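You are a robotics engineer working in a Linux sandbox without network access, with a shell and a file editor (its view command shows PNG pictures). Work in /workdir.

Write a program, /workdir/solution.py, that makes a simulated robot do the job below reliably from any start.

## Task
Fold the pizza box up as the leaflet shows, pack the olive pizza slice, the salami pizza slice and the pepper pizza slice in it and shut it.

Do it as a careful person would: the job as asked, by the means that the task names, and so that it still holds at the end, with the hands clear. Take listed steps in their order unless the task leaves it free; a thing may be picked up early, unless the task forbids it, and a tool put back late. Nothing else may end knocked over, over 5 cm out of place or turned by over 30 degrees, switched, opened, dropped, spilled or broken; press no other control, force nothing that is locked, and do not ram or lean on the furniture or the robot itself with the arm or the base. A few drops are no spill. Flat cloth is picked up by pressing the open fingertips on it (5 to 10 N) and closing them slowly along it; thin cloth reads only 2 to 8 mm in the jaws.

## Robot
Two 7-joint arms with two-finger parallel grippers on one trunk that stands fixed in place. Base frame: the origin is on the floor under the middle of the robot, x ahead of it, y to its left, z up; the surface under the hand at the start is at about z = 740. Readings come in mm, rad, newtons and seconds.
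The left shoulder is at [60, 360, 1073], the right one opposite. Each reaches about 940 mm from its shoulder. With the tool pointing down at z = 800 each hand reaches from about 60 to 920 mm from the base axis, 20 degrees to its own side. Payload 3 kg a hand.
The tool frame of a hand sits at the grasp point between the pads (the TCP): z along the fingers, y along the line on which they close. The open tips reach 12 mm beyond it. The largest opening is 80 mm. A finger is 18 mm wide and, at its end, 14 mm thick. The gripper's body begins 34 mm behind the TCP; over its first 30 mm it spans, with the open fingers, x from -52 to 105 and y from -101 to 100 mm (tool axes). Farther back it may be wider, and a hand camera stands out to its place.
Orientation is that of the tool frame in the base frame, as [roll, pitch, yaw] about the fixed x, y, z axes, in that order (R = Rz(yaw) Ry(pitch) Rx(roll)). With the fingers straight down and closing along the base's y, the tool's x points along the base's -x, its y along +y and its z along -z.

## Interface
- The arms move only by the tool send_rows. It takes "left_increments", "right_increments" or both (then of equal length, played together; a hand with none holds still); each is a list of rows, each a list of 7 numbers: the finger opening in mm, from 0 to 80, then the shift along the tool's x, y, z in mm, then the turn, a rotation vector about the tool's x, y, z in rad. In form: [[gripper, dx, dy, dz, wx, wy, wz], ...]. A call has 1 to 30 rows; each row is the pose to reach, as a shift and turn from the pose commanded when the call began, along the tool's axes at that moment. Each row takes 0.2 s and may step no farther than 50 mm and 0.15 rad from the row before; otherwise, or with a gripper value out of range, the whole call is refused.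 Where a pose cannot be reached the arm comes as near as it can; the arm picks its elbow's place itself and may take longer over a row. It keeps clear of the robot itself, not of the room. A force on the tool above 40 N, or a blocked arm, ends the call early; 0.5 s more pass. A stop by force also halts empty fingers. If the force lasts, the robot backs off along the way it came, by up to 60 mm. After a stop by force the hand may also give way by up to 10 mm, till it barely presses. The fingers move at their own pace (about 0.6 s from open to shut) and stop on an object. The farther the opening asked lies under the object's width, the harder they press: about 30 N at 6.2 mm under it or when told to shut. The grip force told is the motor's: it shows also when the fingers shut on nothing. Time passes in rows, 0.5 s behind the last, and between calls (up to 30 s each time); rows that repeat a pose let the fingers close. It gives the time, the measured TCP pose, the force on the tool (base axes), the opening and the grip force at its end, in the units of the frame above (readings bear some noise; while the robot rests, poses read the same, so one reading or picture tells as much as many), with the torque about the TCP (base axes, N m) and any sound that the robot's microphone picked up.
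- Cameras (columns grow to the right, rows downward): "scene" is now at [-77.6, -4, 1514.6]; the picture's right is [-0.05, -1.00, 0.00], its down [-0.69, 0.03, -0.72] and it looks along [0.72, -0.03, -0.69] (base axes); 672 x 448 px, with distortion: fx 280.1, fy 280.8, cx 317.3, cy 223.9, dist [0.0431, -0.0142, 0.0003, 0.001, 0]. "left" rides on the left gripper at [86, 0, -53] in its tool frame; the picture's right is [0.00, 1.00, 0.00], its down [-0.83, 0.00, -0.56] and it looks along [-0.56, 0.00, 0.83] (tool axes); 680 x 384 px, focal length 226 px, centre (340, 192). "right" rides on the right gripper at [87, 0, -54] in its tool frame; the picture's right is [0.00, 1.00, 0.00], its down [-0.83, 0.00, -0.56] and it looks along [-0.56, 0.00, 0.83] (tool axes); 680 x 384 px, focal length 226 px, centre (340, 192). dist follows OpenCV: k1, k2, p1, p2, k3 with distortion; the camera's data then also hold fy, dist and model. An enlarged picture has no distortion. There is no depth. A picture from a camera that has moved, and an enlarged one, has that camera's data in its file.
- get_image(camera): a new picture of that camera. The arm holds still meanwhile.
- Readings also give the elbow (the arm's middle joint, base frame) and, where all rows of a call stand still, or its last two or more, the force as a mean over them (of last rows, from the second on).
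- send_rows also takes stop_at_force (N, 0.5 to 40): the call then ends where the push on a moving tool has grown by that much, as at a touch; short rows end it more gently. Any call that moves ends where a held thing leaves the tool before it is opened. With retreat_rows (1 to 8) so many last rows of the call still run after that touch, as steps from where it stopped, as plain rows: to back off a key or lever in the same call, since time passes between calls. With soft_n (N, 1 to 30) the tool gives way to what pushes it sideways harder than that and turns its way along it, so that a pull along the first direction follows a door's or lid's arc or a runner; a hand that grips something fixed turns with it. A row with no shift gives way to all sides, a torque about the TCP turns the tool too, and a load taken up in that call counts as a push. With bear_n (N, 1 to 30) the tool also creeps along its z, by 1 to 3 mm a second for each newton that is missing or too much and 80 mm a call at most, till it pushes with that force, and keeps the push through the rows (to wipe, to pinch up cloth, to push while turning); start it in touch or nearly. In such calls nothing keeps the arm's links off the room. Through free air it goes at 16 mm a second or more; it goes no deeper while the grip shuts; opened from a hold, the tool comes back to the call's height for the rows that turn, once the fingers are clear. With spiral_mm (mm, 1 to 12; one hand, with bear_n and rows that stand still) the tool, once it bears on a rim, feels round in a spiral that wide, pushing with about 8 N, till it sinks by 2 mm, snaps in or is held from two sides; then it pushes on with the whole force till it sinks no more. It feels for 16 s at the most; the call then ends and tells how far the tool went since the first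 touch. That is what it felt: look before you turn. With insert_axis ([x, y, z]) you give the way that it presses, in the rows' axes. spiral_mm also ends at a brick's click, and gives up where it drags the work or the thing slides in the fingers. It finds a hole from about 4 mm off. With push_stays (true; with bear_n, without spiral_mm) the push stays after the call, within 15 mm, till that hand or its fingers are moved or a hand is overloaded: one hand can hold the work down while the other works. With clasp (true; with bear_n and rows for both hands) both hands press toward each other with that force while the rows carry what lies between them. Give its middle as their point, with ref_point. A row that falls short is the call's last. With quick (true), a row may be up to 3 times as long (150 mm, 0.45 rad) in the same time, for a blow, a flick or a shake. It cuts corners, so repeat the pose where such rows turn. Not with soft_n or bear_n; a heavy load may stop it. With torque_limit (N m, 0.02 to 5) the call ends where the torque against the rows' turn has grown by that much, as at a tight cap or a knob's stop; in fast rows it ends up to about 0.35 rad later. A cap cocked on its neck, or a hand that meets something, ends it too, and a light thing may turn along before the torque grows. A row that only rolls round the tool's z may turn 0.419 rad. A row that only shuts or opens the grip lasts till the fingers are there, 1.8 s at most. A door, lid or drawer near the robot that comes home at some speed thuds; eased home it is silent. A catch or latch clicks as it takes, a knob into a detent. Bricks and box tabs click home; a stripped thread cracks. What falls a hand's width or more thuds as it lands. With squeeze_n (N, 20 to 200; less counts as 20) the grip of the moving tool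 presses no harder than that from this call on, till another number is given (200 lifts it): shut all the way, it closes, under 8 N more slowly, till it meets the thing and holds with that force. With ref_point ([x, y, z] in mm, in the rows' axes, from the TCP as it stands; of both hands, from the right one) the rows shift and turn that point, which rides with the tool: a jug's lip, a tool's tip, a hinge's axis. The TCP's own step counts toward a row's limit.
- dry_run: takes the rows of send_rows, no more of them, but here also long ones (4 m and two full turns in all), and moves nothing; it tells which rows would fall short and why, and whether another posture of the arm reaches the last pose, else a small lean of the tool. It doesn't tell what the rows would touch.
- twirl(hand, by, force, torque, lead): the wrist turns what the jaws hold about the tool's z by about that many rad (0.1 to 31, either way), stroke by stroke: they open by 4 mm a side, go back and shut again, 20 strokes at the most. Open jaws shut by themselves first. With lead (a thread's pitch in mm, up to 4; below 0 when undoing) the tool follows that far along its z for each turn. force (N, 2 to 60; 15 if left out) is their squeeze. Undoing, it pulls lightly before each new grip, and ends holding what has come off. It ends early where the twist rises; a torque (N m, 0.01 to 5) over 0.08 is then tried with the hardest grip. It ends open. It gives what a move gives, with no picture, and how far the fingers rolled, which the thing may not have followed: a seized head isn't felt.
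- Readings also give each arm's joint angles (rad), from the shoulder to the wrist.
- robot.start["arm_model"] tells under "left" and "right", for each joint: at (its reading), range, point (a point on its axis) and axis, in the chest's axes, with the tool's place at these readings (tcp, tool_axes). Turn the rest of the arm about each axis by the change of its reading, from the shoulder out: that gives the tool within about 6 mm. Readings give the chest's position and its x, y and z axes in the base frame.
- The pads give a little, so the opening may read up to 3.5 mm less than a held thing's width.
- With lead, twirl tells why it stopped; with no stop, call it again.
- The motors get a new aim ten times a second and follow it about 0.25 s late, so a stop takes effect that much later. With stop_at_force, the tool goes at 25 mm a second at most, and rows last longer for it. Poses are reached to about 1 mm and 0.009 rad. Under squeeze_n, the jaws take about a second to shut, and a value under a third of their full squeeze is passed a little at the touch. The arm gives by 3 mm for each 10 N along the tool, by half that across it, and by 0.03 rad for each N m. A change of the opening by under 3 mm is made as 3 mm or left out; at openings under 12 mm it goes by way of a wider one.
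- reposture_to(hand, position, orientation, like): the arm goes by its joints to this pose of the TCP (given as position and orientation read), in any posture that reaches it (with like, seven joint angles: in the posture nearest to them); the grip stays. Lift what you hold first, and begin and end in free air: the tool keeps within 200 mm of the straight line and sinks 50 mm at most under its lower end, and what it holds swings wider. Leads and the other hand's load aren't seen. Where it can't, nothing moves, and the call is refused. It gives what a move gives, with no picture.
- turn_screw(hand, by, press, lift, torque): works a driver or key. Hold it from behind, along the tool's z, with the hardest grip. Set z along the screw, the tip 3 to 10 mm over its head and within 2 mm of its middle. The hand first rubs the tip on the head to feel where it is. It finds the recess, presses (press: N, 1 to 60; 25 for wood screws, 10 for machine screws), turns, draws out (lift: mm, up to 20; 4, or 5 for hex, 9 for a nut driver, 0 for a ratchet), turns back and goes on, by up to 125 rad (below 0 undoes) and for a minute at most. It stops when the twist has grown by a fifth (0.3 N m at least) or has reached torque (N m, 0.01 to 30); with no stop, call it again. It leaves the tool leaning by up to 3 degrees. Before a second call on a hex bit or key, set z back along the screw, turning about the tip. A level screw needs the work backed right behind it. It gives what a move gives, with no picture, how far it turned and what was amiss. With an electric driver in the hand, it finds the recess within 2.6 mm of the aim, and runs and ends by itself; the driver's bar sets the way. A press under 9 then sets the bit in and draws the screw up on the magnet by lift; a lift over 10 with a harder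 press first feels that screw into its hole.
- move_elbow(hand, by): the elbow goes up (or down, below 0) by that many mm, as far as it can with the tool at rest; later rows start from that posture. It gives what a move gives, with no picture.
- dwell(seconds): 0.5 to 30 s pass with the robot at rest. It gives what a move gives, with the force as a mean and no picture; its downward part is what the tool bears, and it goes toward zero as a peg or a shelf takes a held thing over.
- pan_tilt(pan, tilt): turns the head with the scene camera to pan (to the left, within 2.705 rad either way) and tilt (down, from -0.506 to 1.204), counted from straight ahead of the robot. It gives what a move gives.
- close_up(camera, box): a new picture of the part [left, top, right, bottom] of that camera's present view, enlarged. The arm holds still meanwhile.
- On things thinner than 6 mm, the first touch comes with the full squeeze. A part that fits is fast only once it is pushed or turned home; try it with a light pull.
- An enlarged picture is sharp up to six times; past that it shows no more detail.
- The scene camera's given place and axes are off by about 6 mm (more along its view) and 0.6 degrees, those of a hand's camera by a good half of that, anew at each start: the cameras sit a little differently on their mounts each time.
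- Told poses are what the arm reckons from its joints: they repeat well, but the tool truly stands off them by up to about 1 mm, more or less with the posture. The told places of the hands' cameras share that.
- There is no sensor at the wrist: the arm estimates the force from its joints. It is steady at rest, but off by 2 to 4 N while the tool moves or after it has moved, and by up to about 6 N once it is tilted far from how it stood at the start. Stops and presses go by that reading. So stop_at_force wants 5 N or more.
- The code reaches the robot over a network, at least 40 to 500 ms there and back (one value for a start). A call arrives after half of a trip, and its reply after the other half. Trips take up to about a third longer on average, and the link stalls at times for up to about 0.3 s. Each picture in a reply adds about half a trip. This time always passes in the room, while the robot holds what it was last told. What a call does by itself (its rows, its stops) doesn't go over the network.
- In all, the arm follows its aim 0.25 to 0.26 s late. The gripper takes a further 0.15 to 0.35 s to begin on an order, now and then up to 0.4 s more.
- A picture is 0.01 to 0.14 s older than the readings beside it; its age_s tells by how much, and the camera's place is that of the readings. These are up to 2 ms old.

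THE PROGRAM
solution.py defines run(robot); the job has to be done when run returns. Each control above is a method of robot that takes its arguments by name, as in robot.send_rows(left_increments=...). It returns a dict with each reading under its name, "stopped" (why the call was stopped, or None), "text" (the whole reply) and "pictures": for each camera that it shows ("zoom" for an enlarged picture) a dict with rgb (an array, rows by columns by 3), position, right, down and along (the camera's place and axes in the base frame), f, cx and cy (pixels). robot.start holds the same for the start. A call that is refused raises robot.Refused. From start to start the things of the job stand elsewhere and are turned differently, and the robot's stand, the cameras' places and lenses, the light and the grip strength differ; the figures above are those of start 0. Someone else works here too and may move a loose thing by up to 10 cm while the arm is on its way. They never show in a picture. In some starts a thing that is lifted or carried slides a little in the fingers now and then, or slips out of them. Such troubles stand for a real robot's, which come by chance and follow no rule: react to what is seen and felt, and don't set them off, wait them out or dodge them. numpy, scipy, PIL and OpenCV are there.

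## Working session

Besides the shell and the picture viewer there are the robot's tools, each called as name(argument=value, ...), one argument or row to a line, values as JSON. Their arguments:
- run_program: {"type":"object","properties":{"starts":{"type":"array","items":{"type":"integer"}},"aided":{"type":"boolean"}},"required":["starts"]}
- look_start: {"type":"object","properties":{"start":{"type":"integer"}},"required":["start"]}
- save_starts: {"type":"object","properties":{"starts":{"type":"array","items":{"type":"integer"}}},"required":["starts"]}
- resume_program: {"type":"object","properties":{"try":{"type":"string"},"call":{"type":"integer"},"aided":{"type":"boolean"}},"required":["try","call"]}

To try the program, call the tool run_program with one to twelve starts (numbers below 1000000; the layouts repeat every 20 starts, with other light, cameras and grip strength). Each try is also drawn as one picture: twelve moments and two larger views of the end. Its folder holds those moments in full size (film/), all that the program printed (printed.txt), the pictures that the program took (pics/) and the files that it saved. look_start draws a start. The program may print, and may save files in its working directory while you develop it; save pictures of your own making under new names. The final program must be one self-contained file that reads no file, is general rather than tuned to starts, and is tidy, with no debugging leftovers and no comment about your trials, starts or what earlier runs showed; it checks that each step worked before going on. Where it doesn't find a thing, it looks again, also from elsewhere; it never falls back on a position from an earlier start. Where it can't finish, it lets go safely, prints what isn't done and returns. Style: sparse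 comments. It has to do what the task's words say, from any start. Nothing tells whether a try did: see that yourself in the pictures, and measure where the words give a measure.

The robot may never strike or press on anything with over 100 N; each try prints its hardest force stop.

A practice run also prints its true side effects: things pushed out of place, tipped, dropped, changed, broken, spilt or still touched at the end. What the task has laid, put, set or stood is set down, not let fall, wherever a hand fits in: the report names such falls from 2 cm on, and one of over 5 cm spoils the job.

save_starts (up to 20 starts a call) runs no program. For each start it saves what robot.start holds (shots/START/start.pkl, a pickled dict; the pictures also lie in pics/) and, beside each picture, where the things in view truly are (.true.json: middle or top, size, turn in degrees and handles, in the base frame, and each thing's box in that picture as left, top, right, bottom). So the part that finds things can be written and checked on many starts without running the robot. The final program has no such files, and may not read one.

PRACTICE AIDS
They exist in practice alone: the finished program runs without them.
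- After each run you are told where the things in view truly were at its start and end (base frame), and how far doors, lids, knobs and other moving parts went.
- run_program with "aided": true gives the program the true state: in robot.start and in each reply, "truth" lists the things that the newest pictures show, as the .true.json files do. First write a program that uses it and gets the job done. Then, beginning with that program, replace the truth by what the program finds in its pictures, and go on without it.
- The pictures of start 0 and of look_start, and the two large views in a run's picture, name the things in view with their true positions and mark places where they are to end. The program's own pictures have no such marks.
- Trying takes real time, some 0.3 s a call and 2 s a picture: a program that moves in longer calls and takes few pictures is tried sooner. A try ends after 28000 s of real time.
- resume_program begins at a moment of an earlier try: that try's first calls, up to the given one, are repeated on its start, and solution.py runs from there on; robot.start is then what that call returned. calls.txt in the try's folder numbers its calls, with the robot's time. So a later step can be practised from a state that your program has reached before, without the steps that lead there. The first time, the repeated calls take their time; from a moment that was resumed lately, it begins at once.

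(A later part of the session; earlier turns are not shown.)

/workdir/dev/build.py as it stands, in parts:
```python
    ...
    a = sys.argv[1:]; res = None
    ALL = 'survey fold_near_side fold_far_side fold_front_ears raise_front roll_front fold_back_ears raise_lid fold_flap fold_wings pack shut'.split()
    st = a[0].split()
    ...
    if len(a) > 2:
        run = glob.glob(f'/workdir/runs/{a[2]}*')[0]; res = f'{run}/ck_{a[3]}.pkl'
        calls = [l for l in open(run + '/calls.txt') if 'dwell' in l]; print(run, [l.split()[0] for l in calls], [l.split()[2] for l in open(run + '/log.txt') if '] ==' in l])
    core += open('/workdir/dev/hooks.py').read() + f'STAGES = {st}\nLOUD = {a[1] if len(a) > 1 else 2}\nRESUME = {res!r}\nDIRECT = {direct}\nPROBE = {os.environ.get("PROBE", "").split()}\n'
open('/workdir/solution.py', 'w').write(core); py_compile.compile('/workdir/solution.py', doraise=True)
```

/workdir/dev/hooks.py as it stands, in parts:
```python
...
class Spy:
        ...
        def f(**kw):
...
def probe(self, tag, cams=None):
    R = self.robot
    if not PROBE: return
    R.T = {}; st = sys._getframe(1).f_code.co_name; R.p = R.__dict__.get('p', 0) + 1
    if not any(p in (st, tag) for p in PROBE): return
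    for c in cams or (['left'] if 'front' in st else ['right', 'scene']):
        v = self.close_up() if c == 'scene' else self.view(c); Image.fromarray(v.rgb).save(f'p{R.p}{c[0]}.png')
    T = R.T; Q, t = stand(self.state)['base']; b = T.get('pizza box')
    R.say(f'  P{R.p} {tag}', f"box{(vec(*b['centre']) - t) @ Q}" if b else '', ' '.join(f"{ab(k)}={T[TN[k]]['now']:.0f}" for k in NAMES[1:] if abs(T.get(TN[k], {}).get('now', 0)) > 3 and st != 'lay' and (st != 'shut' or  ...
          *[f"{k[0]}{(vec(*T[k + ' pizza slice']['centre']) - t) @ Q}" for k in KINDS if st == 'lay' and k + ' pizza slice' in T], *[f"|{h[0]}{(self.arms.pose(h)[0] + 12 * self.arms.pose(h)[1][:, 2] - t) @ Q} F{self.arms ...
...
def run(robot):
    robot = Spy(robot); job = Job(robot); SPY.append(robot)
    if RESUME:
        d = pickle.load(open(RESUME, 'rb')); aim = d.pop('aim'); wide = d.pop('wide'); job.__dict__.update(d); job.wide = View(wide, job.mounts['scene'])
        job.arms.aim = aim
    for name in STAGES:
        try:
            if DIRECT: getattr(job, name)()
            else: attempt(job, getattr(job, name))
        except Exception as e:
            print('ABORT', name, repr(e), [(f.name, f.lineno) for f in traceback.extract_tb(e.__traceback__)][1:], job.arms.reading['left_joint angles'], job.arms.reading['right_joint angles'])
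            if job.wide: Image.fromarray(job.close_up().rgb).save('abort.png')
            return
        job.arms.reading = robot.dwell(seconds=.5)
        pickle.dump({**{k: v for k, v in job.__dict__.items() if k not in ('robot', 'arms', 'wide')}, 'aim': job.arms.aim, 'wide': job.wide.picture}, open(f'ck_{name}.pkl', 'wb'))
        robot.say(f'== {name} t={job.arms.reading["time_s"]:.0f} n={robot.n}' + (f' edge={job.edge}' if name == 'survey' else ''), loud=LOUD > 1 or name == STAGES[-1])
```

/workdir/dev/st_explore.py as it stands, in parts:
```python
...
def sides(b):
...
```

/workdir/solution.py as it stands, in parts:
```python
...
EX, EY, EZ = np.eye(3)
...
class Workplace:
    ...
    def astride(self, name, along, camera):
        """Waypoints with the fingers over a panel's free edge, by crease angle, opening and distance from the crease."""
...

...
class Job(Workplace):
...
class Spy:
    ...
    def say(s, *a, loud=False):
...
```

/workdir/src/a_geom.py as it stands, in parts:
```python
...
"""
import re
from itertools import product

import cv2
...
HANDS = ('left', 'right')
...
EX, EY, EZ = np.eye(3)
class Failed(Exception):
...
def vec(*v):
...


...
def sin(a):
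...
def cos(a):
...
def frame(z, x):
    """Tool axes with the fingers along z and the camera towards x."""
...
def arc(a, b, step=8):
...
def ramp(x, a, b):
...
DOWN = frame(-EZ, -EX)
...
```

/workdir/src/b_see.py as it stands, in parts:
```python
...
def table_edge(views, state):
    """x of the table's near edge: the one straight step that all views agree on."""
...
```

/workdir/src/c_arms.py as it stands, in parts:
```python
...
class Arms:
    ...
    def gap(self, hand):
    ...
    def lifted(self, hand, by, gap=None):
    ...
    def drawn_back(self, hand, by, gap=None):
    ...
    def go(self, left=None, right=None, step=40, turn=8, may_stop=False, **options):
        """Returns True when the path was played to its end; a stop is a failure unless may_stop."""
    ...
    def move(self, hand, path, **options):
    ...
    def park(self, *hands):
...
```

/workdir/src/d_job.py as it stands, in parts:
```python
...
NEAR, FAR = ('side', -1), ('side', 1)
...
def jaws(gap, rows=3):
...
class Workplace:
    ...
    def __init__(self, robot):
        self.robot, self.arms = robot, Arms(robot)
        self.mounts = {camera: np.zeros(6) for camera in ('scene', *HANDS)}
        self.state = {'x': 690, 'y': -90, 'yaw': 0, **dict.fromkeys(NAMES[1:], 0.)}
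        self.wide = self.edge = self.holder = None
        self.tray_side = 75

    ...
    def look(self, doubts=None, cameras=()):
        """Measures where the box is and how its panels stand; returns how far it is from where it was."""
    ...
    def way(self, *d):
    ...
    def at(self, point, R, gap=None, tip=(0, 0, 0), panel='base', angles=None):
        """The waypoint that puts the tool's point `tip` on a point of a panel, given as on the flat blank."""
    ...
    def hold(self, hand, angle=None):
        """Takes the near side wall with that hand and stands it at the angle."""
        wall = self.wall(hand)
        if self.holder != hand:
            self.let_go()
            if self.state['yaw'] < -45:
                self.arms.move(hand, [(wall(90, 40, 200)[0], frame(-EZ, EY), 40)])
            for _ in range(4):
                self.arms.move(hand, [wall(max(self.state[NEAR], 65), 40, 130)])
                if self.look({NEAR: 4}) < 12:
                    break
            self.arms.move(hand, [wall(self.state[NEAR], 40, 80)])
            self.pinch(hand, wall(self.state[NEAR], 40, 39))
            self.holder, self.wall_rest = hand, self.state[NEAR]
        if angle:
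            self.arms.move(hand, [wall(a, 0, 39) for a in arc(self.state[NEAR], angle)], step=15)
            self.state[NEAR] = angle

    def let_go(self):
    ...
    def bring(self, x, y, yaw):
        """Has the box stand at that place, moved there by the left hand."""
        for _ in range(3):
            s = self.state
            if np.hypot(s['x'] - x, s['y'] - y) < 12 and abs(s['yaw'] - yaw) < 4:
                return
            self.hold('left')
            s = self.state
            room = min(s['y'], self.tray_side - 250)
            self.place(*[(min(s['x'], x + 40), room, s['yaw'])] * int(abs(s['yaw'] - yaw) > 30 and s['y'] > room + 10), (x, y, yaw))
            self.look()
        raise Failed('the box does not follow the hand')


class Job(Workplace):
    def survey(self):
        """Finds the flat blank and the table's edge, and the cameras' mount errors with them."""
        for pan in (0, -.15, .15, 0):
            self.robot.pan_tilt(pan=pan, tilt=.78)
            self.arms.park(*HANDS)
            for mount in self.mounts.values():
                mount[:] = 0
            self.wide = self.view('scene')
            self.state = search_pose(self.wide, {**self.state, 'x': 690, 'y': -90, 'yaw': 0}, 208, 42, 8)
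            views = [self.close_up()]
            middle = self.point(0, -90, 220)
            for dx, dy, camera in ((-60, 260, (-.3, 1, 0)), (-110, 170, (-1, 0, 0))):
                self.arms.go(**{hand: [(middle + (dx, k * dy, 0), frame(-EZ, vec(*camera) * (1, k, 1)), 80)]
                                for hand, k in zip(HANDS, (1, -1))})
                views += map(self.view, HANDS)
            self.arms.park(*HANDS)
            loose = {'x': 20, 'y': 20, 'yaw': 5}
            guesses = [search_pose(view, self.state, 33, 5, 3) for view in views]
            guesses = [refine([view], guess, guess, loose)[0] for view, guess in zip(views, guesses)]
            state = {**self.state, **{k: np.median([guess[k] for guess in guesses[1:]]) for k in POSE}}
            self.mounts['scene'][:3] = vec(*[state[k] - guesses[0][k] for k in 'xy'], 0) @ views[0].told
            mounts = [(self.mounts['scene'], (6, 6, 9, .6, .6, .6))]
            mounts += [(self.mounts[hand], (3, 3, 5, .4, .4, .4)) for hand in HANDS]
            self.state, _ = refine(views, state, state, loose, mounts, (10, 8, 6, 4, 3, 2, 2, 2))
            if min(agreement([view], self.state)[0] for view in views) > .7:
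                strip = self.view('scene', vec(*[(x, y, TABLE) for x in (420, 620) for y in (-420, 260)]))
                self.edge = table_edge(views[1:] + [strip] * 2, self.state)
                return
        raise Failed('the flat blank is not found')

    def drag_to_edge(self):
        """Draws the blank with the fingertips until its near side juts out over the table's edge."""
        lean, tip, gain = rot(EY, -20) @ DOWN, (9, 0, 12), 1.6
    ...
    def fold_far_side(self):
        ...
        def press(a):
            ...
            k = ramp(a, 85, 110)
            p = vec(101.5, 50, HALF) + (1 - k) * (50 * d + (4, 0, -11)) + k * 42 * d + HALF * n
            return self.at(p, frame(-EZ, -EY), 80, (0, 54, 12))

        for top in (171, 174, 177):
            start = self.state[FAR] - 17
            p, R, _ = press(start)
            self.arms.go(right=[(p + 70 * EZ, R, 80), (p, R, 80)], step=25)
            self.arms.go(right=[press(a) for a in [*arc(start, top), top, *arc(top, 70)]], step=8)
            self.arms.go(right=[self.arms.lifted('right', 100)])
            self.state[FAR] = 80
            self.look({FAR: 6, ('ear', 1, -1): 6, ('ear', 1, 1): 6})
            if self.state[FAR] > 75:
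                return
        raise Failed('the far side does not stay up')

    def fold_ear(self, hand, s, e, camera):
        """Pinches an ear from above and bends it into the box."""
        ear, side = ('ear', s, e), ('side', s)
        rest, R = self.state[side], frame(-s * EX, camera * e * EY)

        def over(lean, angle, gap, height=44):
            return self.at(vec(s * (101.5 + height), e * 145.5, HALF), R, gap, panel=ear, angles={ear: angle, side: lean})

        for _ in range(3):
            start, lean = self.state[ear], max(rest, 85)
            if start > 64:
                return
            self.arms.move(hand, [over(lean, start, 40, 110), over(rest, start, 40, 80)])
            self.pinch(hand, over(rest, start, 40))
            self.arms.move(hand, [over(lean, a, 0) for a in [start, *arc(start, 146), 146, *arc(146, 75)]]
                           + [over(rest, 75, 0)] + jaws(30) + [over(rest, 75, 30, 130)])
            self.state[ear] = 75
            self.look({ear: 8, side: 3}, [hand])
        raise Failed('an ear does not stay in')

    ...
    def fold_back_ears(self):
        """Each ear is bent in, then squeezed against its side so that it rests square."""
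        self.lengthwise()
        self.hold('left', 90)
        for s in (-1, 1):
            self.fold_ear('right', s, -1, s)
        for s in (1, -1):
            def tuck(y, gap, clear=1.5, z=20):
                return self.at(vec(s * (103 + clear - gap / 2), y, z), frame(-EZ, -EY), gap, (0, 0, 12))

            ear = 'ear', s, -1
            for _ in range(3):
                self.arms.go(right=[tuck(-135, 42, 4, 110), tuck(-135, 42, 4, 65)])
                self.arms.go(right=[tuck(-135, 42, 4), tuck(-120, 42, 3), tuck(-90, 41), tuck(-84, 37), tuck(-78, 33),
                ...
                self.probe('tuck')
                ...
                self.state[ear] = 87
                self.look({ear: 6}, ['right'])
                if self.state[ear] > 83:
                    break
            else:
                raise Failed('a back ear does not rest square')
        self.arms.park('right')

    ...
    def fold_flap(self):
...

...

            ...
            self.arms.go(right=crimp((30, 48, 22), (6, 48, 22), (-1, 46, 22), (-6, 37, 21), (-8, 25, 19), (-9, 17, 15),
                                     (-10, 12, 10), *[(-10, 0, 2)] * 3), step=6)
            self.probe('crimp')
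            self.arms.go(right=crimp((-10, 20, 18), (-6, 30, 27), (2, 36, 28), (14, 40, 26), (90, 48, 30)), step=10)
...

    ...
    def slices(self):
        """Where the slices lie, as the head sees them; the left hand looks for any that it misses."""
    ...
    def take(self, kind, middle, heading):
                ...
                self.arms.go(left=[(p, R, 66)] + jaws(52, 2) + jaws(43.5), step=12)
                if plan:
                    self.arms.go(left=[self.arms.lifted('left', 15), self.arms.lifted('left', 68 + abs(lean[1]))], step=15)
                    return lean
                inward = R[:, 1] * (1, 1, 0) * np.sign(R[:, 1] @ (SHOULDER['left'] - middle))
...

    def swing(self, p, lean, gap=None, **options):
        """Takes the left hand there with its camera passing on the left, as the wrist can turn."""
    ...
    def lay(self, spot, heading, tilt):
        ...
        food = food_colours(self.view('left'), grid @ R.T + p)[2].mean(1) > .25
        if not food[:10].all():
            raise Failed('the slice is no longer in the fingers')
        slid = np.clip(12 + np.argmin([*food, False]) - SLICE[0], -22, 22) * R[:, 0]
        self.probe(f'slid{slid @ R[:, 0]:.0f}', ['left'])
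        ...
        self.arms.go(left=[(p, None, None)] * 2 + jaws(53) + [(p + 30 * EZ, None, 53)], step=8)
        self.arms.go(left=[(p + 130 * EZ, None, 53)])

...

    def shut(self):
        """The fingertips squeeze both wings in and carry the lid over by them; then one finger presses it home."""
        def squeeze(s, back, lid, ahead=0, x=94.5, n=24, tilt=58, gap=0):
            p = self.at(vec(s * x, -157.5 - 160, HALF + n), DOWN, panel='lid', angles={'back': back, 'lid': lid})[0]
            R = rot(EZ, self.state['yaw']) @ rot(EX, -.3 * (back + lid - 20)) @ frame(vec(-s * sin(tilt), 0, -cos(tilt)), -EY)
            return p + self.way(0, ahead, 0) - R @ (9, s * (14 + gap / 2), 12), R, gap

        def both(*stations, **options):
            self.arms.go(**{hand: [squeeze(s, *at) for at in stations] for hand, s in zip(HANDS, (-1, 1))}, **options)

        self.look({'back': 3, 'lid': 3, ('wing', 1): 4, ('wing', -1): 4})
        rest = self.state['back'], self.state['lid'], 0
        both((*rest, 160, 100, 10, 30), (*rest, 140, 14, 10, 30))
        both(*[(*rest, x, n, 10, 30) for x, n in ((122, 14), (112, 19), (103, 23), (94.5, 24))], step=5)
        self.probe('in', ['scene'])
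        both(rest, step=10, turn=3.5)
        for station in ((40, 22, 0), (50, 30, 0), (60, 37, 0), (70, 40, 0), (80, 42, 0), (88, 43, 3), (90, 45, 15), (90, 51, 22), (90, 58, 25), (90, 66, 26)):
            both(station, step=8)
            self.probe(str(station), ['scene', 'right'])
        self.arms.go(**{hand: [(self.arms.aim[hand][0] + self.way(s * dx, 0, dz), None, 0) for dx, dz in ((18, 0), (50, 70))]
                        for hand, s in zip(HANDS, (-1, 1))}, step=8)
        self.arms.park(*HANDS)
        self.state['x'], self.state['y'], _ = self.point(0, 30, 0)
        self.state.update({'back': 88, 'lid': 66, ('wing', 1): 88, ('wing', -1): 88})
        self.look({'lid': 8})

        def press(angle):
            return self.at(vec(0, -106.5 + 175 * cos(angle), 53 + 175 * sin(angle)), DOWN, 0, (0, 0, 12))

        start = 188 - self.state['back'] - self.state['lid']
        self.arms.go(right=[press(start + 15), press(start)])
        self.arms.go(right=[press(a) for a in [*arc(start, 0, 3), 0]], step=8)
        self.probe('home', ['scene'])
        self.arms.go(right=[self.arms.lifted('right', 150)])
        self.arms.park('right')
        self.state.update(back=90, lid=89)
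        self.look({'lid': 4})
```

View /workdir/m.png

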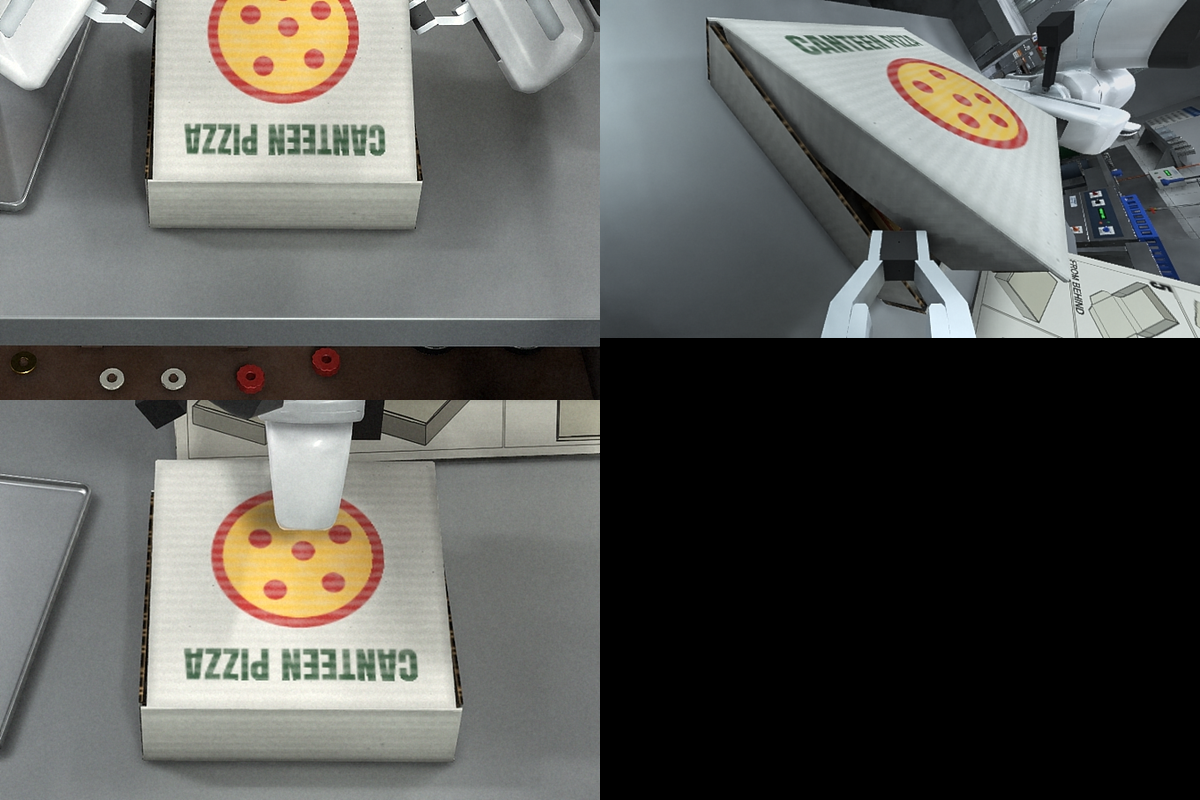

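```bash
cd /workdir
python3 - <<'E'
s=open('src/d_job.py').read()
a=s.index("        def press(angle):\n            return self.at(vec(0, -106.5 + 175")
s=s[:a]+'''        def press(angle):
            back = 10 * ramp(-angle, -24, -9) - 5 * ramp(-angle, -8, -2)
            return self.at(vec(0, -106.5 - back + 186 * cos(angle), 54 + 186 * sin(angle)), DOWN, 0, (0, 14, 12))

        start = 184 - self.state['back'] - self.state['lid']
        self.arms.go(right=[press(start + 15), press(start)])
        for a, b in ((start, 18), (18, 13), (13, 8), (8, -.5)):
            self.arms.go(right=[press(a) for a in arc(a, b, 2)], step=6, stop_at_force=15)
            self.probe('home', ['scene', 'left'])
        self.arms.go(right=[self.arms.lifted('right', 150)])
        self.arms.park('right')
        self.state.update(back=90, lid=89)
        self.look({'lid': 4})
'''
open('src/d_job.py','w').write(s)
E
PROBE="home" python3 dev/build.py "shut:shut" 2 056 pack
```

```text
/workdir/runs/056_start0 ['15', '30', '49', '72', '82', '111', '148', '167', '176', '190', '246'] ['raise_lid', 'fold_flap', 'fold_wings', 'pack']
```

resume_program(
  try="056_start0",
  call=246,
  aided=true,
)

```text
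start 0: the program ran to its end; ended at 547 s after 27 calls; force stops 0; side effects: pizza box lid is still touched; picture: runs/057_start0/film.png
truly, at the start (base frame, mm): pizza box middle [697.0, -176.0, 741.0], turned -169.0 degrees; olive pizza slice middle [666.0, 205.0, 753.0], turned -103.0 degrees; pizza box inside top [697.0, -178.0, 743.0], turned -169.0 degrees; salami pizza slice middle [748.0, 191.0, 753.0], turned -100.0 degrees; pepper pizza slice middle [831.0, 177.0, 753.0], turned -97.0 degrees; pizza box right side middle [572.0, -200.0, 741.0], turned to 0.0 degrees (shut 90.0, open 0.0); pizza box right front ear middle [547.0, -70.0, 741.0], turned to -0.0 degrees (shut 90.0, open 0.0); pizza box right back ear middle [596.0, -329.0, 741.0], turned to 0.0 degrees (shut 90.0, open 0.0); pizza tray middle [748.0, 191.0, 745.0], turned -100.0 degrees; pizza box front wall middle [672.0, -46.0, 741.0], turned to -0.0 degrees (shut 90.0, open 0.0); pizza box wall top middle [666.0, -18.0, 741.0], turned to -0.0 degrees (shut 90.0, open 0.0); pizza box inner wall middle [661.0, 10.0, 741.0], turned to 0.0 degrees (shut 90.0, open 0.0); pizza box back wall middle [721.0, -306.0, 741.0], turned to -0.0 degrees (shut 90.0, open 0.0); pizza box right lid wing middle [631.0, -456.0, 741.0], turned to 0.0 degrees (shut 90.0, open 0.0); pizza box left side middle [821.0, -152.0, 741.0], turned to 0.0 degrees (shut 90.0, open 0.0)
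truly, at the end (base frame, mm): pizza box middle [693.0, -52.0, 741.0], turned 90.0 degrees; pizza box lid flap middle [789.0, -52.0, 815.0], turned to 93.8 degrees (shut 90.0, open 0.0); pizza box lid middle [687.0, -52.0, 814.0], turned to 77.3 degrees (shut 90.0, open 0.0); pizza box front wall middle [800.0, -52.0, 767.0], turned to 89.5 degrees (shut 90.0, open 0.0); pizza box left lid wing middle [694.0, -150.0, 795.0], turned to 87.8 degrees (shut 90.0, open 0.0); pizza box right lid wing middle [694.0, 46.0, 795.0], turned to 87.3 degrees (shut 90.0, open 0.0); pizza box left side middle [694.0, -154.0, 767.0], turned to 89.8 degrees (shut 90.0, open 0.0); pizza box right side middle [693.0, 50.0, 767.0], turned to 88.7 degrees (shut 90.0, open 0.0); pizza box back wall middle [587.0, -52.0, 767.0], turned to 90.4 degrees (shut 90.0, open 0.0); pizza box right back ear middle [590.0, 21.0, 768.0], turned to 90.0 degrees (shut 90.0, open 0.0); pizza tray middle [748.0, 191.0, 745.0], turned -100.0 degrees; pizza box leaflet middle [1009.0, -166.0, 873.0], turned -86.0 degrees; cover thumb nut middle [682.0, -110.0, 424.0], turned -90.0 degrees; cover thumb nut middle [662.0, -35.0, 424.0], turned -90.0 degrees; tea towel middle [382.0, 700.0, 853.0], its own corners [[496.0, 867.0, 851.0], [491.0, 865.0, 853.0], [492.0, 858.0, 854.0], [492.0, 854.0, 856.0]], 26% lying open; brush head board middle [790.0, 50.0, 420.0], turned -90.0 degrees
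truly, parts that move: pizza box right side turns from 90 (shut) to 0 (open) degrees: 0 at the start, 0 to 89.6 on the way, 88.7 at the end; pizza box right front ear turns from 90 (shut) to 0 (open) degrees: -0 at the start, -0 to 89.6 on the way, 89.6 at the end; pizza box right back ear turns from 90 (shut) to 0 (open) degrees: 0 at the start, 0 to 90 on the way, 90 at the end; pizza box front wall turns from 90 (shut) to 0 (open) degrees: -0 at the start, -0 to 89.5 on the way, 89.5 at the end; pizza box wall top turns from 90 (shut) to 0 (open) degrees: -0 at the start, -0 to 81.4 on the way, 81.4 at the end; pizza box inner wall turns from 90 (shut) to 0 (open) degrees: 0 at the start, 0 to 98.4 on the way, 97.7 at the end; pizza box back wall turns from 90 (shut) to 0 (open) degrees: -0 at the start, -0.1 to 90.5 on the way, 90.4 at the end; pizza box right lid wing turns from 90 (shut) to 0 (open) degrees: 0 at the start, 0 to 93.7 on the way, 87.3 at the end
L1 shut (662,-52,-90) d=(2.9,-0.8,-0.0) tilt=0 ok=0.92 n=1 front=93 top=80 inner=97 back=27 lid=13/13 flap=97/94 sn=89/89 wn=50/52 enF=90 enB=89/89 sf=91/90 wf=50/52 efF=90 efB=90/90 0.6s 
L2 shut (695,-53,-90) d=(2.0,-0.8,0.2) tilt=0 ok=0.93 n=1 front=93 top=80 inner=97 back=89 lid=66 flap=97 sn=90 wn=88/87 enF=90 enB=89/90 sf=90/90 wf=88/88 efF=90 efB=90/90 0.5s 
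  P12 home box[-0.8 -2.   1. ] back=90 lid=71 wn=87 enB=90 wf=88 efB=90 |r[  0.6  53.1 112. ] F[-1.4 -0.3  3.5] g0.0/23.3 tilt=0
  P13 home box[-0.8 -2.   1. ] back=90 lid=76 wn=87 enB=90 wf=88 efB=90 |r[ 0.6 53.8 96.2] F[-1.   0.   3.9] g0.0/23.2 tilt=0
   stop: stopped in row 3 (right hand): the force on the tool changed by as much as was asked; the 
ABORT shut Failed("stopped in row 3 (right hand): the force on the tool changed by as much as was asked; the commanded pose now lies on the row's line, as far along as the tool got") [('shut', 1156), ('go', 558)] [0.016, -0.372, 0.051, 2.492, 0.026, 1.021, 0.051] [0.326, 0.927, 0.134, 1.244, -0.129, 0.974, 2.049]
```

```bash
cd /workdir
cat > /tmp/x.py <<'E'
def t_crimp(self):
    over = self.astride('flap', 0 * EX, -EX)
    def crimp(*steps):
        return [over(0, gap, r, upper - gap / 2) for r, gap, upper in steps]
    for wait, deep in ((0, -10), (0, -10), (8, -10), (30, -10), (0, -6)):
        self.arms.go(right=crimp((75, 48, 22), (45, 48, 22)), step=15)
        self.arms.go(right=crimp((30, 48, 22), (6, 48, 22), (-1, 46, 22), (-6, 37, 21), (-8, 25, 19), (-9, 17, 15),
                                 (deep, 12, 10), *[(deep, 0, 2)] * 3), step=6)
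        if wait: self.robot.dwell(seconds=wait)
        self.probe('crimp')
        self.arms.go(right=crimp((-10, 20, 18), (-6, 30, 27), (2, 36, 28), (14, 40, 26), (90, 48, 30)), step=10)
        self.state['flap'] = 94
        self.look({'back': 4, 'lid': 3, 'flap': 14}, ['right'])
        self.robot.say([self.robot.T[k]['now'] for k in ('lid flap',) if k in self.robot.T], loud=True)
Job.t_crimp = t_crimp
E
PROBE="crimp" python3 dev/build.py "t_crimp" 2 056 raise_lid; cat /tmp/x.py >> solution.py
```

```text
/workdir/runs/056_start0 ['15', '30', '49', '72', '82', '111', '148', '167', '176', '190', '246'] ['raise_lid', 'fold_flap', 'fold_wings', 'pack']
```

resume_program(
  try="056_start0",
  call=167,
  aided=true,
)

```text
start 0: the program ran to its end; ended at 452 s after 38 calls; force stops 0; side effects: pizza box right side is still touched; picture: runs/058_start0/film.png
truly, at the start (base frame, mm): pizza box middle [697.0, -176.0, 741.0], turned -169.0 degrees; olive pizza slice middle [666.0, 205.0, 753.0], turned -103.0 degrees; pizza box inside top [697.0, -178.0, 743.0], turned -169.0 degrees; salami pizza slice middle [748.0, 191.0, 753.0], turned -100.0 degrees; pepper pizza slice middle [831.0, 177.0, 753.0], turned -97.0 degrees; pizza box right side middle [572.0, -200.0, 741.0], turned to 0.0 degrees (shut 90.0, open 0.0); pizza box right front ear middle [547.0, -70.0, 741.0], turned to -0.0 degrees (shut 90.0, open 0.0); pizza box right back ear middle [596.0, -329.0, 741.0], turned to 0.0 degrees (shut 90.0, open 0.0); pizza tray middle [748.0, 191.0, 745.0], turned -100.0 degrees; pizza box front wall middle [672.0, -46.0, 741.0], turned to -0.0 degrees (shut 90.0, open 0.0); pizza box wall top middle [666.0, -18.0, 741.0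], turned to -0.0 degrees (shut 90.0, open 0.0); pizza box inner wall middle [661.0, 10.0, 741.0], turned to 0.0 degrees (shut 90.0, open 0.0); pizza box back wall middle [721.0, -306.0, 741.0], turned to -0.0 degrees (shut 90.0, open 0.0); pizza box right lid wing middle [631.0, -456.0, 741.0], turned to 0.0 degrees (shut 90.0, open 0.0); pizza box left side middle [821.0, -152.0, 741.0], turned to 0.0 degrees (shut 90.0, open 0.0)
truly, at the end (base frame, mm): pizza box middle [643.0, -110.0, 742.0], turned 168.0 degrees; olive pizza slice middle [666.0, 205.0, 753.0], turned -103.0 degrees; pizza box inside top [642.0, -112.0, 743.0], turned 168.0 degrees; salami pizza slice middle [748.0, 191.0, 753.0], turned -100.0 degrees; pepper pizza slice middle [831.0, 177.0, 753.0], turned -97.0 degrees; pizza box right side middle [543.0, -89.0, 767.0], turned to 89.6 degrees (shut 90.0, open 0.0); pizza box lid flap middle [583.0, -397.0, 904.0], turned to 104.1 degrees (shut 90.0, open 0.0); pizza box inner wall middle [663.0, -12.0, 769.0], turned to 98.4 degrees (shut 90.0, open 0.0); pizza box wall top middle [664.0, -9.0, 793.0], turned to 80.7 degrees (shut 90.0, open 0.0); pizza box front wall middle [665.0, -5.0, 767.0], turned to 89.5 degrees (shut 90.0, open 0.0); pizza box right back ear middle [550.0, -196.0, 767.0], turned to 89.2 degrees (shut 90.0, open 0.0); pizza box lid middle [596.0, -337.0, 828.0], turned to 13.7 degrees (shut 90.0, open 0.0); pizza box left side middle [742.0, -131.0, 767.0], turned to 90.1 degrees (shut 90.0, open 0.0); pizza box right lid wing middle [480.0, -315.0, 830.0], turned to 0.0 degrees (shut 90.0, open 0.0); pizza box left lid wing middle [710.0, -363.0, 830.0], turned to 0.4 degrees (shut 90.0, open 0.0); pizza box back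 wall middle [616.0, -237.0, 753.0], turned to 25.5 degrees (shut 90.0, open 0.0)
truly, parts that move: pizza box right side turns from 90 (shut) to 0 (open) degrees: 0 at the start, 0 to 89.6 on the way, 89.6 at the end; pizza box right front ear turns from 90 (shut) to 0 (open) degrees: -0 at the start, -0 to 89.6 on the way, 89.6 at the end; pizza box right back ear turns from 90 (shut) to 0 (open) degrees: 0 at the start, 0 to 90 on the way, 89.2 at the end; pizza box front wall turns from 90 (shut) to 0 (open) degrees: -0 at the start, -0 to 89.5 on the way, 89.5 at the end; pizza box wall top turns from 90 (shut) to 0 (open) degrees: -0 at the start, -0 to 80.7 on the way, 80.7 at the end; pizza box inner wall turns from 90 (shut) to 0 (open) degrees: 0 at the start, 0 to 98.4 on the way, 98.4 at the end; pizza box back wall turns from 90 (shut) to 0 (open) degrees: -0 at the start, -0.1 to 90.5 on the way, 25.5 at the end; pizza box right lid wing turns from 90 (shut) to 0 (open) degrees: 0 at the start, 0 to 0 on the way, 0 at the end
  P1 crimp box[-1.7  2.5  2. ] front=90 top=81 inner=98 back=21 lid=25 flap=172 sn=90 enB=89 sf=90 |r[   0.6 -281.8  153.4] F[ 0.2 -6.2  2.6] g4.1/30.2 tilt=0
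L1 t_crimp (643,-111,-12) d=(0.4,-0.7,-0.2) tilt=0 ok=0.88 n=2 front=94/90 top=81/81 inner=98/98 back=28/27 lid=14/14 flap=94/96 sn=91/90 enF=90 enB=90/89 sf=89/90 efF=90 efB=91 1.2s 
[95.7]
  P2 crimp box[-0.7  1.5  2. ] front=90 top=81 inner=98 lid=21 flap=172 sn=90 enF=90 enB=89 sf=90 |r[   0.6 -284.4  149.9] F[ 0.  -2.5  1.3] g4.5/29.8 tilt=0
L2 t_crimp (644,-110,-12) d=(1.0,0.3,-0.4) tilt=0 ok=0.85 n=2 front=93/90 top=81/81 inner=98/98 back=27/26 lid=14/14 flap=97/100 sn=91/90 wn=-3/0 enF=90/90 enB=90/89 sf=89/90 efF=90 efB=90 1.0s 
[100.5]
  P3 crimp box[-1.1  0.4  2. ] front=90 top=81 inner=98 lid=20 flap=172 sn=90 enF=90 enB=89 sf=90 |r[   0.4 -286.1  147.4] F[ 1.1 -4.   3.5] g4.7/30.3 tilt=0
L3 t_crimp (644,-109,-12) d=(1.1,1.3,-0.5) tilt=0 ok=0.82 n=2 front=93/90 top=80/81 inner=98/98 back=27/26 lid=14/14 flap=101/104 sn=91/90 wn=-3/0 enF=90/90 enB=90/89 sf=89/90 efF=90 efB=89 1.3s 
[104.0]
  P4 crimp box[-1.  -0.5  2. ] front=90 top=81 inner=98 lid=20 flap=172 sn=90 enF=90 enB=89 sf=90 |r[   0.2 -287.8  145.7] F[-0.4 -4.6  2.9] g4.7/30.1 tilt=0
L4 t_crimp (644,-109,-12) d=(0.9,0.8,-0.3) tilt=0 ok=0.86 n=2 front=92/90 top=80/81 inner=98/98 back=27/26 lid=14/14 flap=102/104 sn=91/90 wn=-3/0 enF=90/90 enB=90/89 sf=89/90 efF=90 efB=89 1.3s 
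[104.1]
  P5 crimp box[-0.7 -1.   2. ] front=90 top=81 inner=98 lid=17 flap=172 sn=90 enF=90 enB=89 sf=90 |r[  -0.1 -290.7  146. ] F[-1.8 -1.7  0. ] g4.7/29.9 tilt=0
L5 t_crimp (645,-110,-12) d=(2.1,-0.3,0.3) tilt=0 ok=0.88 n=2 front=92/90 top=80/81 inner=98/98 back=25/26 lid=15/14 flap=107/104 sn=89/90 enF=90/90 enB=89/89 sf=91/90 efF=90 efB=90 1.1s 
[104.1]
== t_crimp t=452 n=38
```

```bash
cd /workdir
python3 - <<'E'
s=open('src/d_job.py').read()
a=s.index("        for station in ((40, 22, 0)")
b=s.index("        self.arms.go(**{hand: [(self.arms.aim[hand][0] + self.way(s * dx")
s=s[:a]+'''        both((40, 22, 0), (50, 30, 0), (60, 37, 0), (70, 40, 0), (80, 42, 0), (88, 43, 3), step=8)
        self.probe('mid', ['scene', 'right'])
        both((90, 45, 15), (90, 51, 22), (90, 58, 25), (90, 66, 26), step=6)
        self.probe('end', ['scene', 'right'])
'''+s[b:]
a=s.index("        def press(angle):\n            back = 10")
s=s[:a]+'''    def shut(self):
        """One fingertip presses the lid home, where the wings' spring holds it."""
        def press(angle):
            return self.at(vec(0, -106.5 + 180 * cos(angle), 54 + 180 * sin(angle)), DOWN, 0, (0, 14, 12))

        for beyond in (.5, 1.5, 2.5):
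            start = 184 - self.state['back'] - self.state['lid']
            self.arms.go(right=[press(start + 20), press(start)])
            home = self.arms.go(right=[press(a) for a in [*arc(start, -beyond, 2), -beyond]], step=6, stop_at_force=18, may_stop=True)
            self.probe('home', ['scene', 'left'])
            self.arms.go(right=[self.arms.lifted('right', 150)])
            self.arms.park('right')
            self.state.update(back=90, lid=89 if home else 78)
            self.look({'lid': 4})
            if self.state['back'] > 86 and self.state['back'] + self.state['lid'] > 177:
                return
        raise Failed('the lid does not stay down')

    def clear(self):
        """Lets go of whatever is held and takes both hands away."""
        if self.taken_from and self.arms.gap('left') < 48:
            p, lean = self.taken_from
            self.swing(p + (68 + abs(lean[1])) * EZ, lean, step=30, turn=6)
            self.arms.go(left=[(p, None, None)] * 2 + jaws(56), step=8)
        self.taken_from = None
        for hand in HANDS:
            if hand != self.holder and self.arms.aim[hand][0][2] < 1000:
                self.arms.move(hand, jaws(min(self.arms.gap(hand) + 22, 80)) + [self.arms.drawn_back(hand, 70)], step=12, may_stop=True)
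                self.arms.move(hand, [self.arms.lifted(hand, 100)], may_stop=True)
                self.arms.park(hand)
        self.let_go()


STEPS = (
    ('find the blank', Job.survey, ()),
    ('fold the near side up', Job.fold_near_side, (NEAR,)),
    ('fold the far side up', Job.fold_far_side, (NEAR, FAR)),
    ('fold the front ears in', Job.fold_front_ears, (('ear', 1, 1), ('ear', -1, 1))),
    ('raise the front wall', Job.raise_front, ('front',)),
    ('roll and lock the inner wall', Job.roll_front, ('front', 'top', 'inner')),
    ('fold the back ears in', Job.fold_back_ears, (('ear', 1, -1), ('ear', -1, -1))),
    ('raise the back wall and lid', Job.raise_lid, ('back', 'lid', 'flap')),
    ('fold the flap', Job.fold_flap, ('flap',)),
    ('fold the wings', Job.fold_wings, (('wing', 1), ('wing', -1))),
    ('pack the slices', Job.pack, ()),
    ('lead the wings in', Job.lower_lid, ('back', 'lid')),
    ('shut the lid', Job.shut, ('lid',)),
)


def attempt(job, step, panels):
    """Does a step; after a failure the hands go clear, the box is measured afresh and the step is tried again."""
    for again in range(4):
        try:
            if again:
                job.clear()
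                if step != Job.survey:
                    job.look({NEAR: 5, **dict.fromkeys(panels, 30)}, HANDS)
            return step(job)
        except (Failed, job.robot.Refused) as error:
            trouble = error
            print(f'{step.__name__}: {error}')
    raise Failed(trouble)


def run(robot):
    job = Job(robot)
    for i, (_, step, panels) in enumerate(STEPS):
        try:
            attempt(job, step, panels)
        except Failed:
            print('Not done:', ', '.join(words for words, *_ in STEPS[i:]))
            with suppress(Failed, robot.Refused):
                job.clear()
            return
    print('The box is folded, packed and shut.')
'''
s=s.replace('''    def shut(self):
        """The fingertips squeeze both wings in and carry the lid over by them; then one finger presses it home."""''','''    def lower_lid(self):
        """The fingertips squeeze both wings in and carry the lid over by them till they are between the sides."""''')
s=s.replace("*[(-10, 0, 2)] * 3), step=6)\n            self.probe('crimp')","*[(-10, 0, 2)] * 3), step=6)\n            self.robot.dwell(seconds=hold)")
s=s.replace('''        for _ in range(3):
            if self.state['flap'] > 89:''','''        for hold in (2.5, 2.5, 6, 6):
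            if self.state['flap'] > 94:''')
s=s.replace("self.state['flap'] = 94\n","self.state['flap'] = 99\n")
s=s.replace("self.wide = self.edge = self.holder = None\n        self.tray_side = 75","self.wide = self.edge = self.tray_side = self.holder = self.taken_from = None")
s=s.replace('''                self.edge = table_edge(views[1:] + [strip] * 2, self.state)
                return
        raise Failed('the flat blank is not found')''','''                self.edge = table_edge(views[1:] + [strip] * 2, self.state)
                found = self.slices()
                if found:
                    self.tray_side = min(p[1] - 68 * abs(sin(a)) - 57 * abs(cos(a)) for p, a in found.values())
                    return self.arms.park('left')
        raise Failed('the flat blank and the slices are not found')''')
s=s.replace('''                if plan:
                    self.arms.go(''','''                if plan:
                    self.taken_from = p, lean
                    self.arms.go(''')
s=s.replace("        self.arms.go(left=[(p + 130 * EZ, None, 53)])","        self.taken_from = None\n        self.arms.go(left=[(p + 130 * EZ, None, 53)])")
s=s.replace("        if not food[:10].all():\n","        if not food[:10].all():\n            self.taken_from = None\n")
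open('src/d_job.py','w').write(s)
s=open('src/a_geom.py').read()
s=s.replace("import re\n","import re\nfrom contextlib import suppress\n")
open('src/a_geom.py','w').write(s)
s=open('dev/build.py').read()
s=s.replace("pack shut'","pack lower_lid shut'")
s=s.replace("if 'dwell' in l]; print(run, [l.split()[0] for l in calls], [l.split()[2] for l in open(run + '/log.txt') if '] ==' in l])","if 'dwell' in l and '0.51' in l]; print(run, [l.split()[0] for l in calls], [l.split()[2] for l in open(run + '/log.txt') if '] ==' in l])")
open('dev/build.py','w').write(s)
s=open('dev/hooks.py').read()
s=s.replace("attempt(job, getattr(job, name))","attempt(job, getattr(Job, name), [p for _, f, p in STEPS if f.__name__ == name][0])")
s=s.replace("robot.dwell(seconds=.5)","robot.dwell(seconds=.51)")
s=s.replace("f' edge={job.edge}'","f' edge={job.edge} tray={job.tray_side:.0f}'")
s=s.replace("st != 'shut'","st not in ('shut', 'lower_lid')")
s=s.replace("job.arms.aim = aim","job.arms.aim = aim")
open('dev/hooks.py','w').write(s)
E
grep dwell runs/056_start0/calls.txt | head -3; grep -n "tray_side" src/d_job.py
```

```text
15 24.2 s dwell
30 55.8 s dwell
49 106.6 s dwell
29:        self.wide = self.edge = self.tray_side = self.holder = self.taken_from = None
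140:            room = min(s['y'], self.tray_side - 250)
177:                    self.tray_side = min(p[1] - 68 * abs(sin(a)) - 57 * abs(cos(a)) for p, a in found.values())
231:        self.bring(min(self.edge + 130, 660), min(self.tray_side - 265, -170), 0)
234:        self.bring(max(self.edge + 124, 655), min(self.tray_side - 125, -45), -90)
```

```bash
cd /workdir && python3 - <<'E'
s=open('src/d_job.py').read()
s=s.replace('''        """Pinches an ear from above and bends it into the box."""''','''        """Pinches an ear from above and bends it into the box; the longer it is held over, the less it springs back."""''')
s=s.replace('''        rest, R = self.state[side], frame(-s * EX, camera * e * EY)
''','''        rest, R = self.state[side], frame(-s * EX, camera * e * EY)
        top, hold, stay = (146, 1, 78) if e > 0 else (151, 8, 87)
''')
s=s.replace('''            self.arms.move(hand, [over(lean, a, 0) for a in [start, *arc(start, 146), 146, *arc(146, 75)]]
                           + [over(rest, 75, 0)] + jaws(30) + [over(rest, 75, 30, 130)])
            self.state[ear] = 75
''','''            self.arms.move(hand, [over(lean, a, 0) for a in [start, *arc(start, top)]])
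            self.robot.dwell(seconds=hold)
            self.arms.move(hand, [over(lean, a, 0) for a in arc(top, stay)]
                           + [over(rest, stay, 0)] + jaws(30) + [over(rest, stay, 30, 130)])
            self.state[ear] = stay
''')
s=s.replace('''            self.arms.go(right=[press(a) for a in [*arc(start, top), top, *arc(top, 70)]], step=8)
''','''            self.arms.go(right=[press(a) for a in arc(start, top)], step=8)
            self.robot.dwell(seconds=3)
            self.arms.go(right=[press(a) for a in arc(top, 70)], step=8)
''')
s=s.replace('''        """Each ear is bent in, then squeezed against its side so that it rests square."""''','''        """An ear that does not rest square would block the back wall, so it is also squeezed against its side."""''')
s=s.replace('''            for _ in range(3):
                self.arms.go(right=[tuck(-135, 42, 4, 110)''','''            for _ in range(4):
                if self.state[ear] > 84:
                    break
                self.arms.go(right=[tuck(-135, 42, 4, 110)''')
s=s.replace('''                self.look({ear: 6}, ['right'])
                if self.state[ear] > 83:
                    break
''','''                self.look({ear: 6}, ['right'])
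''')
open('src/d_job.py','w').write(s)
s=open('dev/build.py').read()
a=s.index("        calls = [l for l"); b=s.index("    core += open")
s=s[:a]+'''        calls = [l.split() for l in open(run + '/calls.txt') if 'dwell' in l]
        print(run, {l.split()[2]: min(calls, key=lambda c: abs(float(c[1]) - float(l.split()[3][2:])))[0] for l in open(run + '/log.txt') if '] ==' in l})
'''+s[b:]
s=s.replace("run = glob.glob(f'/workdir/runs/{a[2]}*')[0]","run = sorted(glob.glob(f'/workdir/runs/{a[2]}*'))[0]")
open('dev/build.py','w').write(s)
E
python3 dev/build.py ":" 1; nproc
```

```text
2
```

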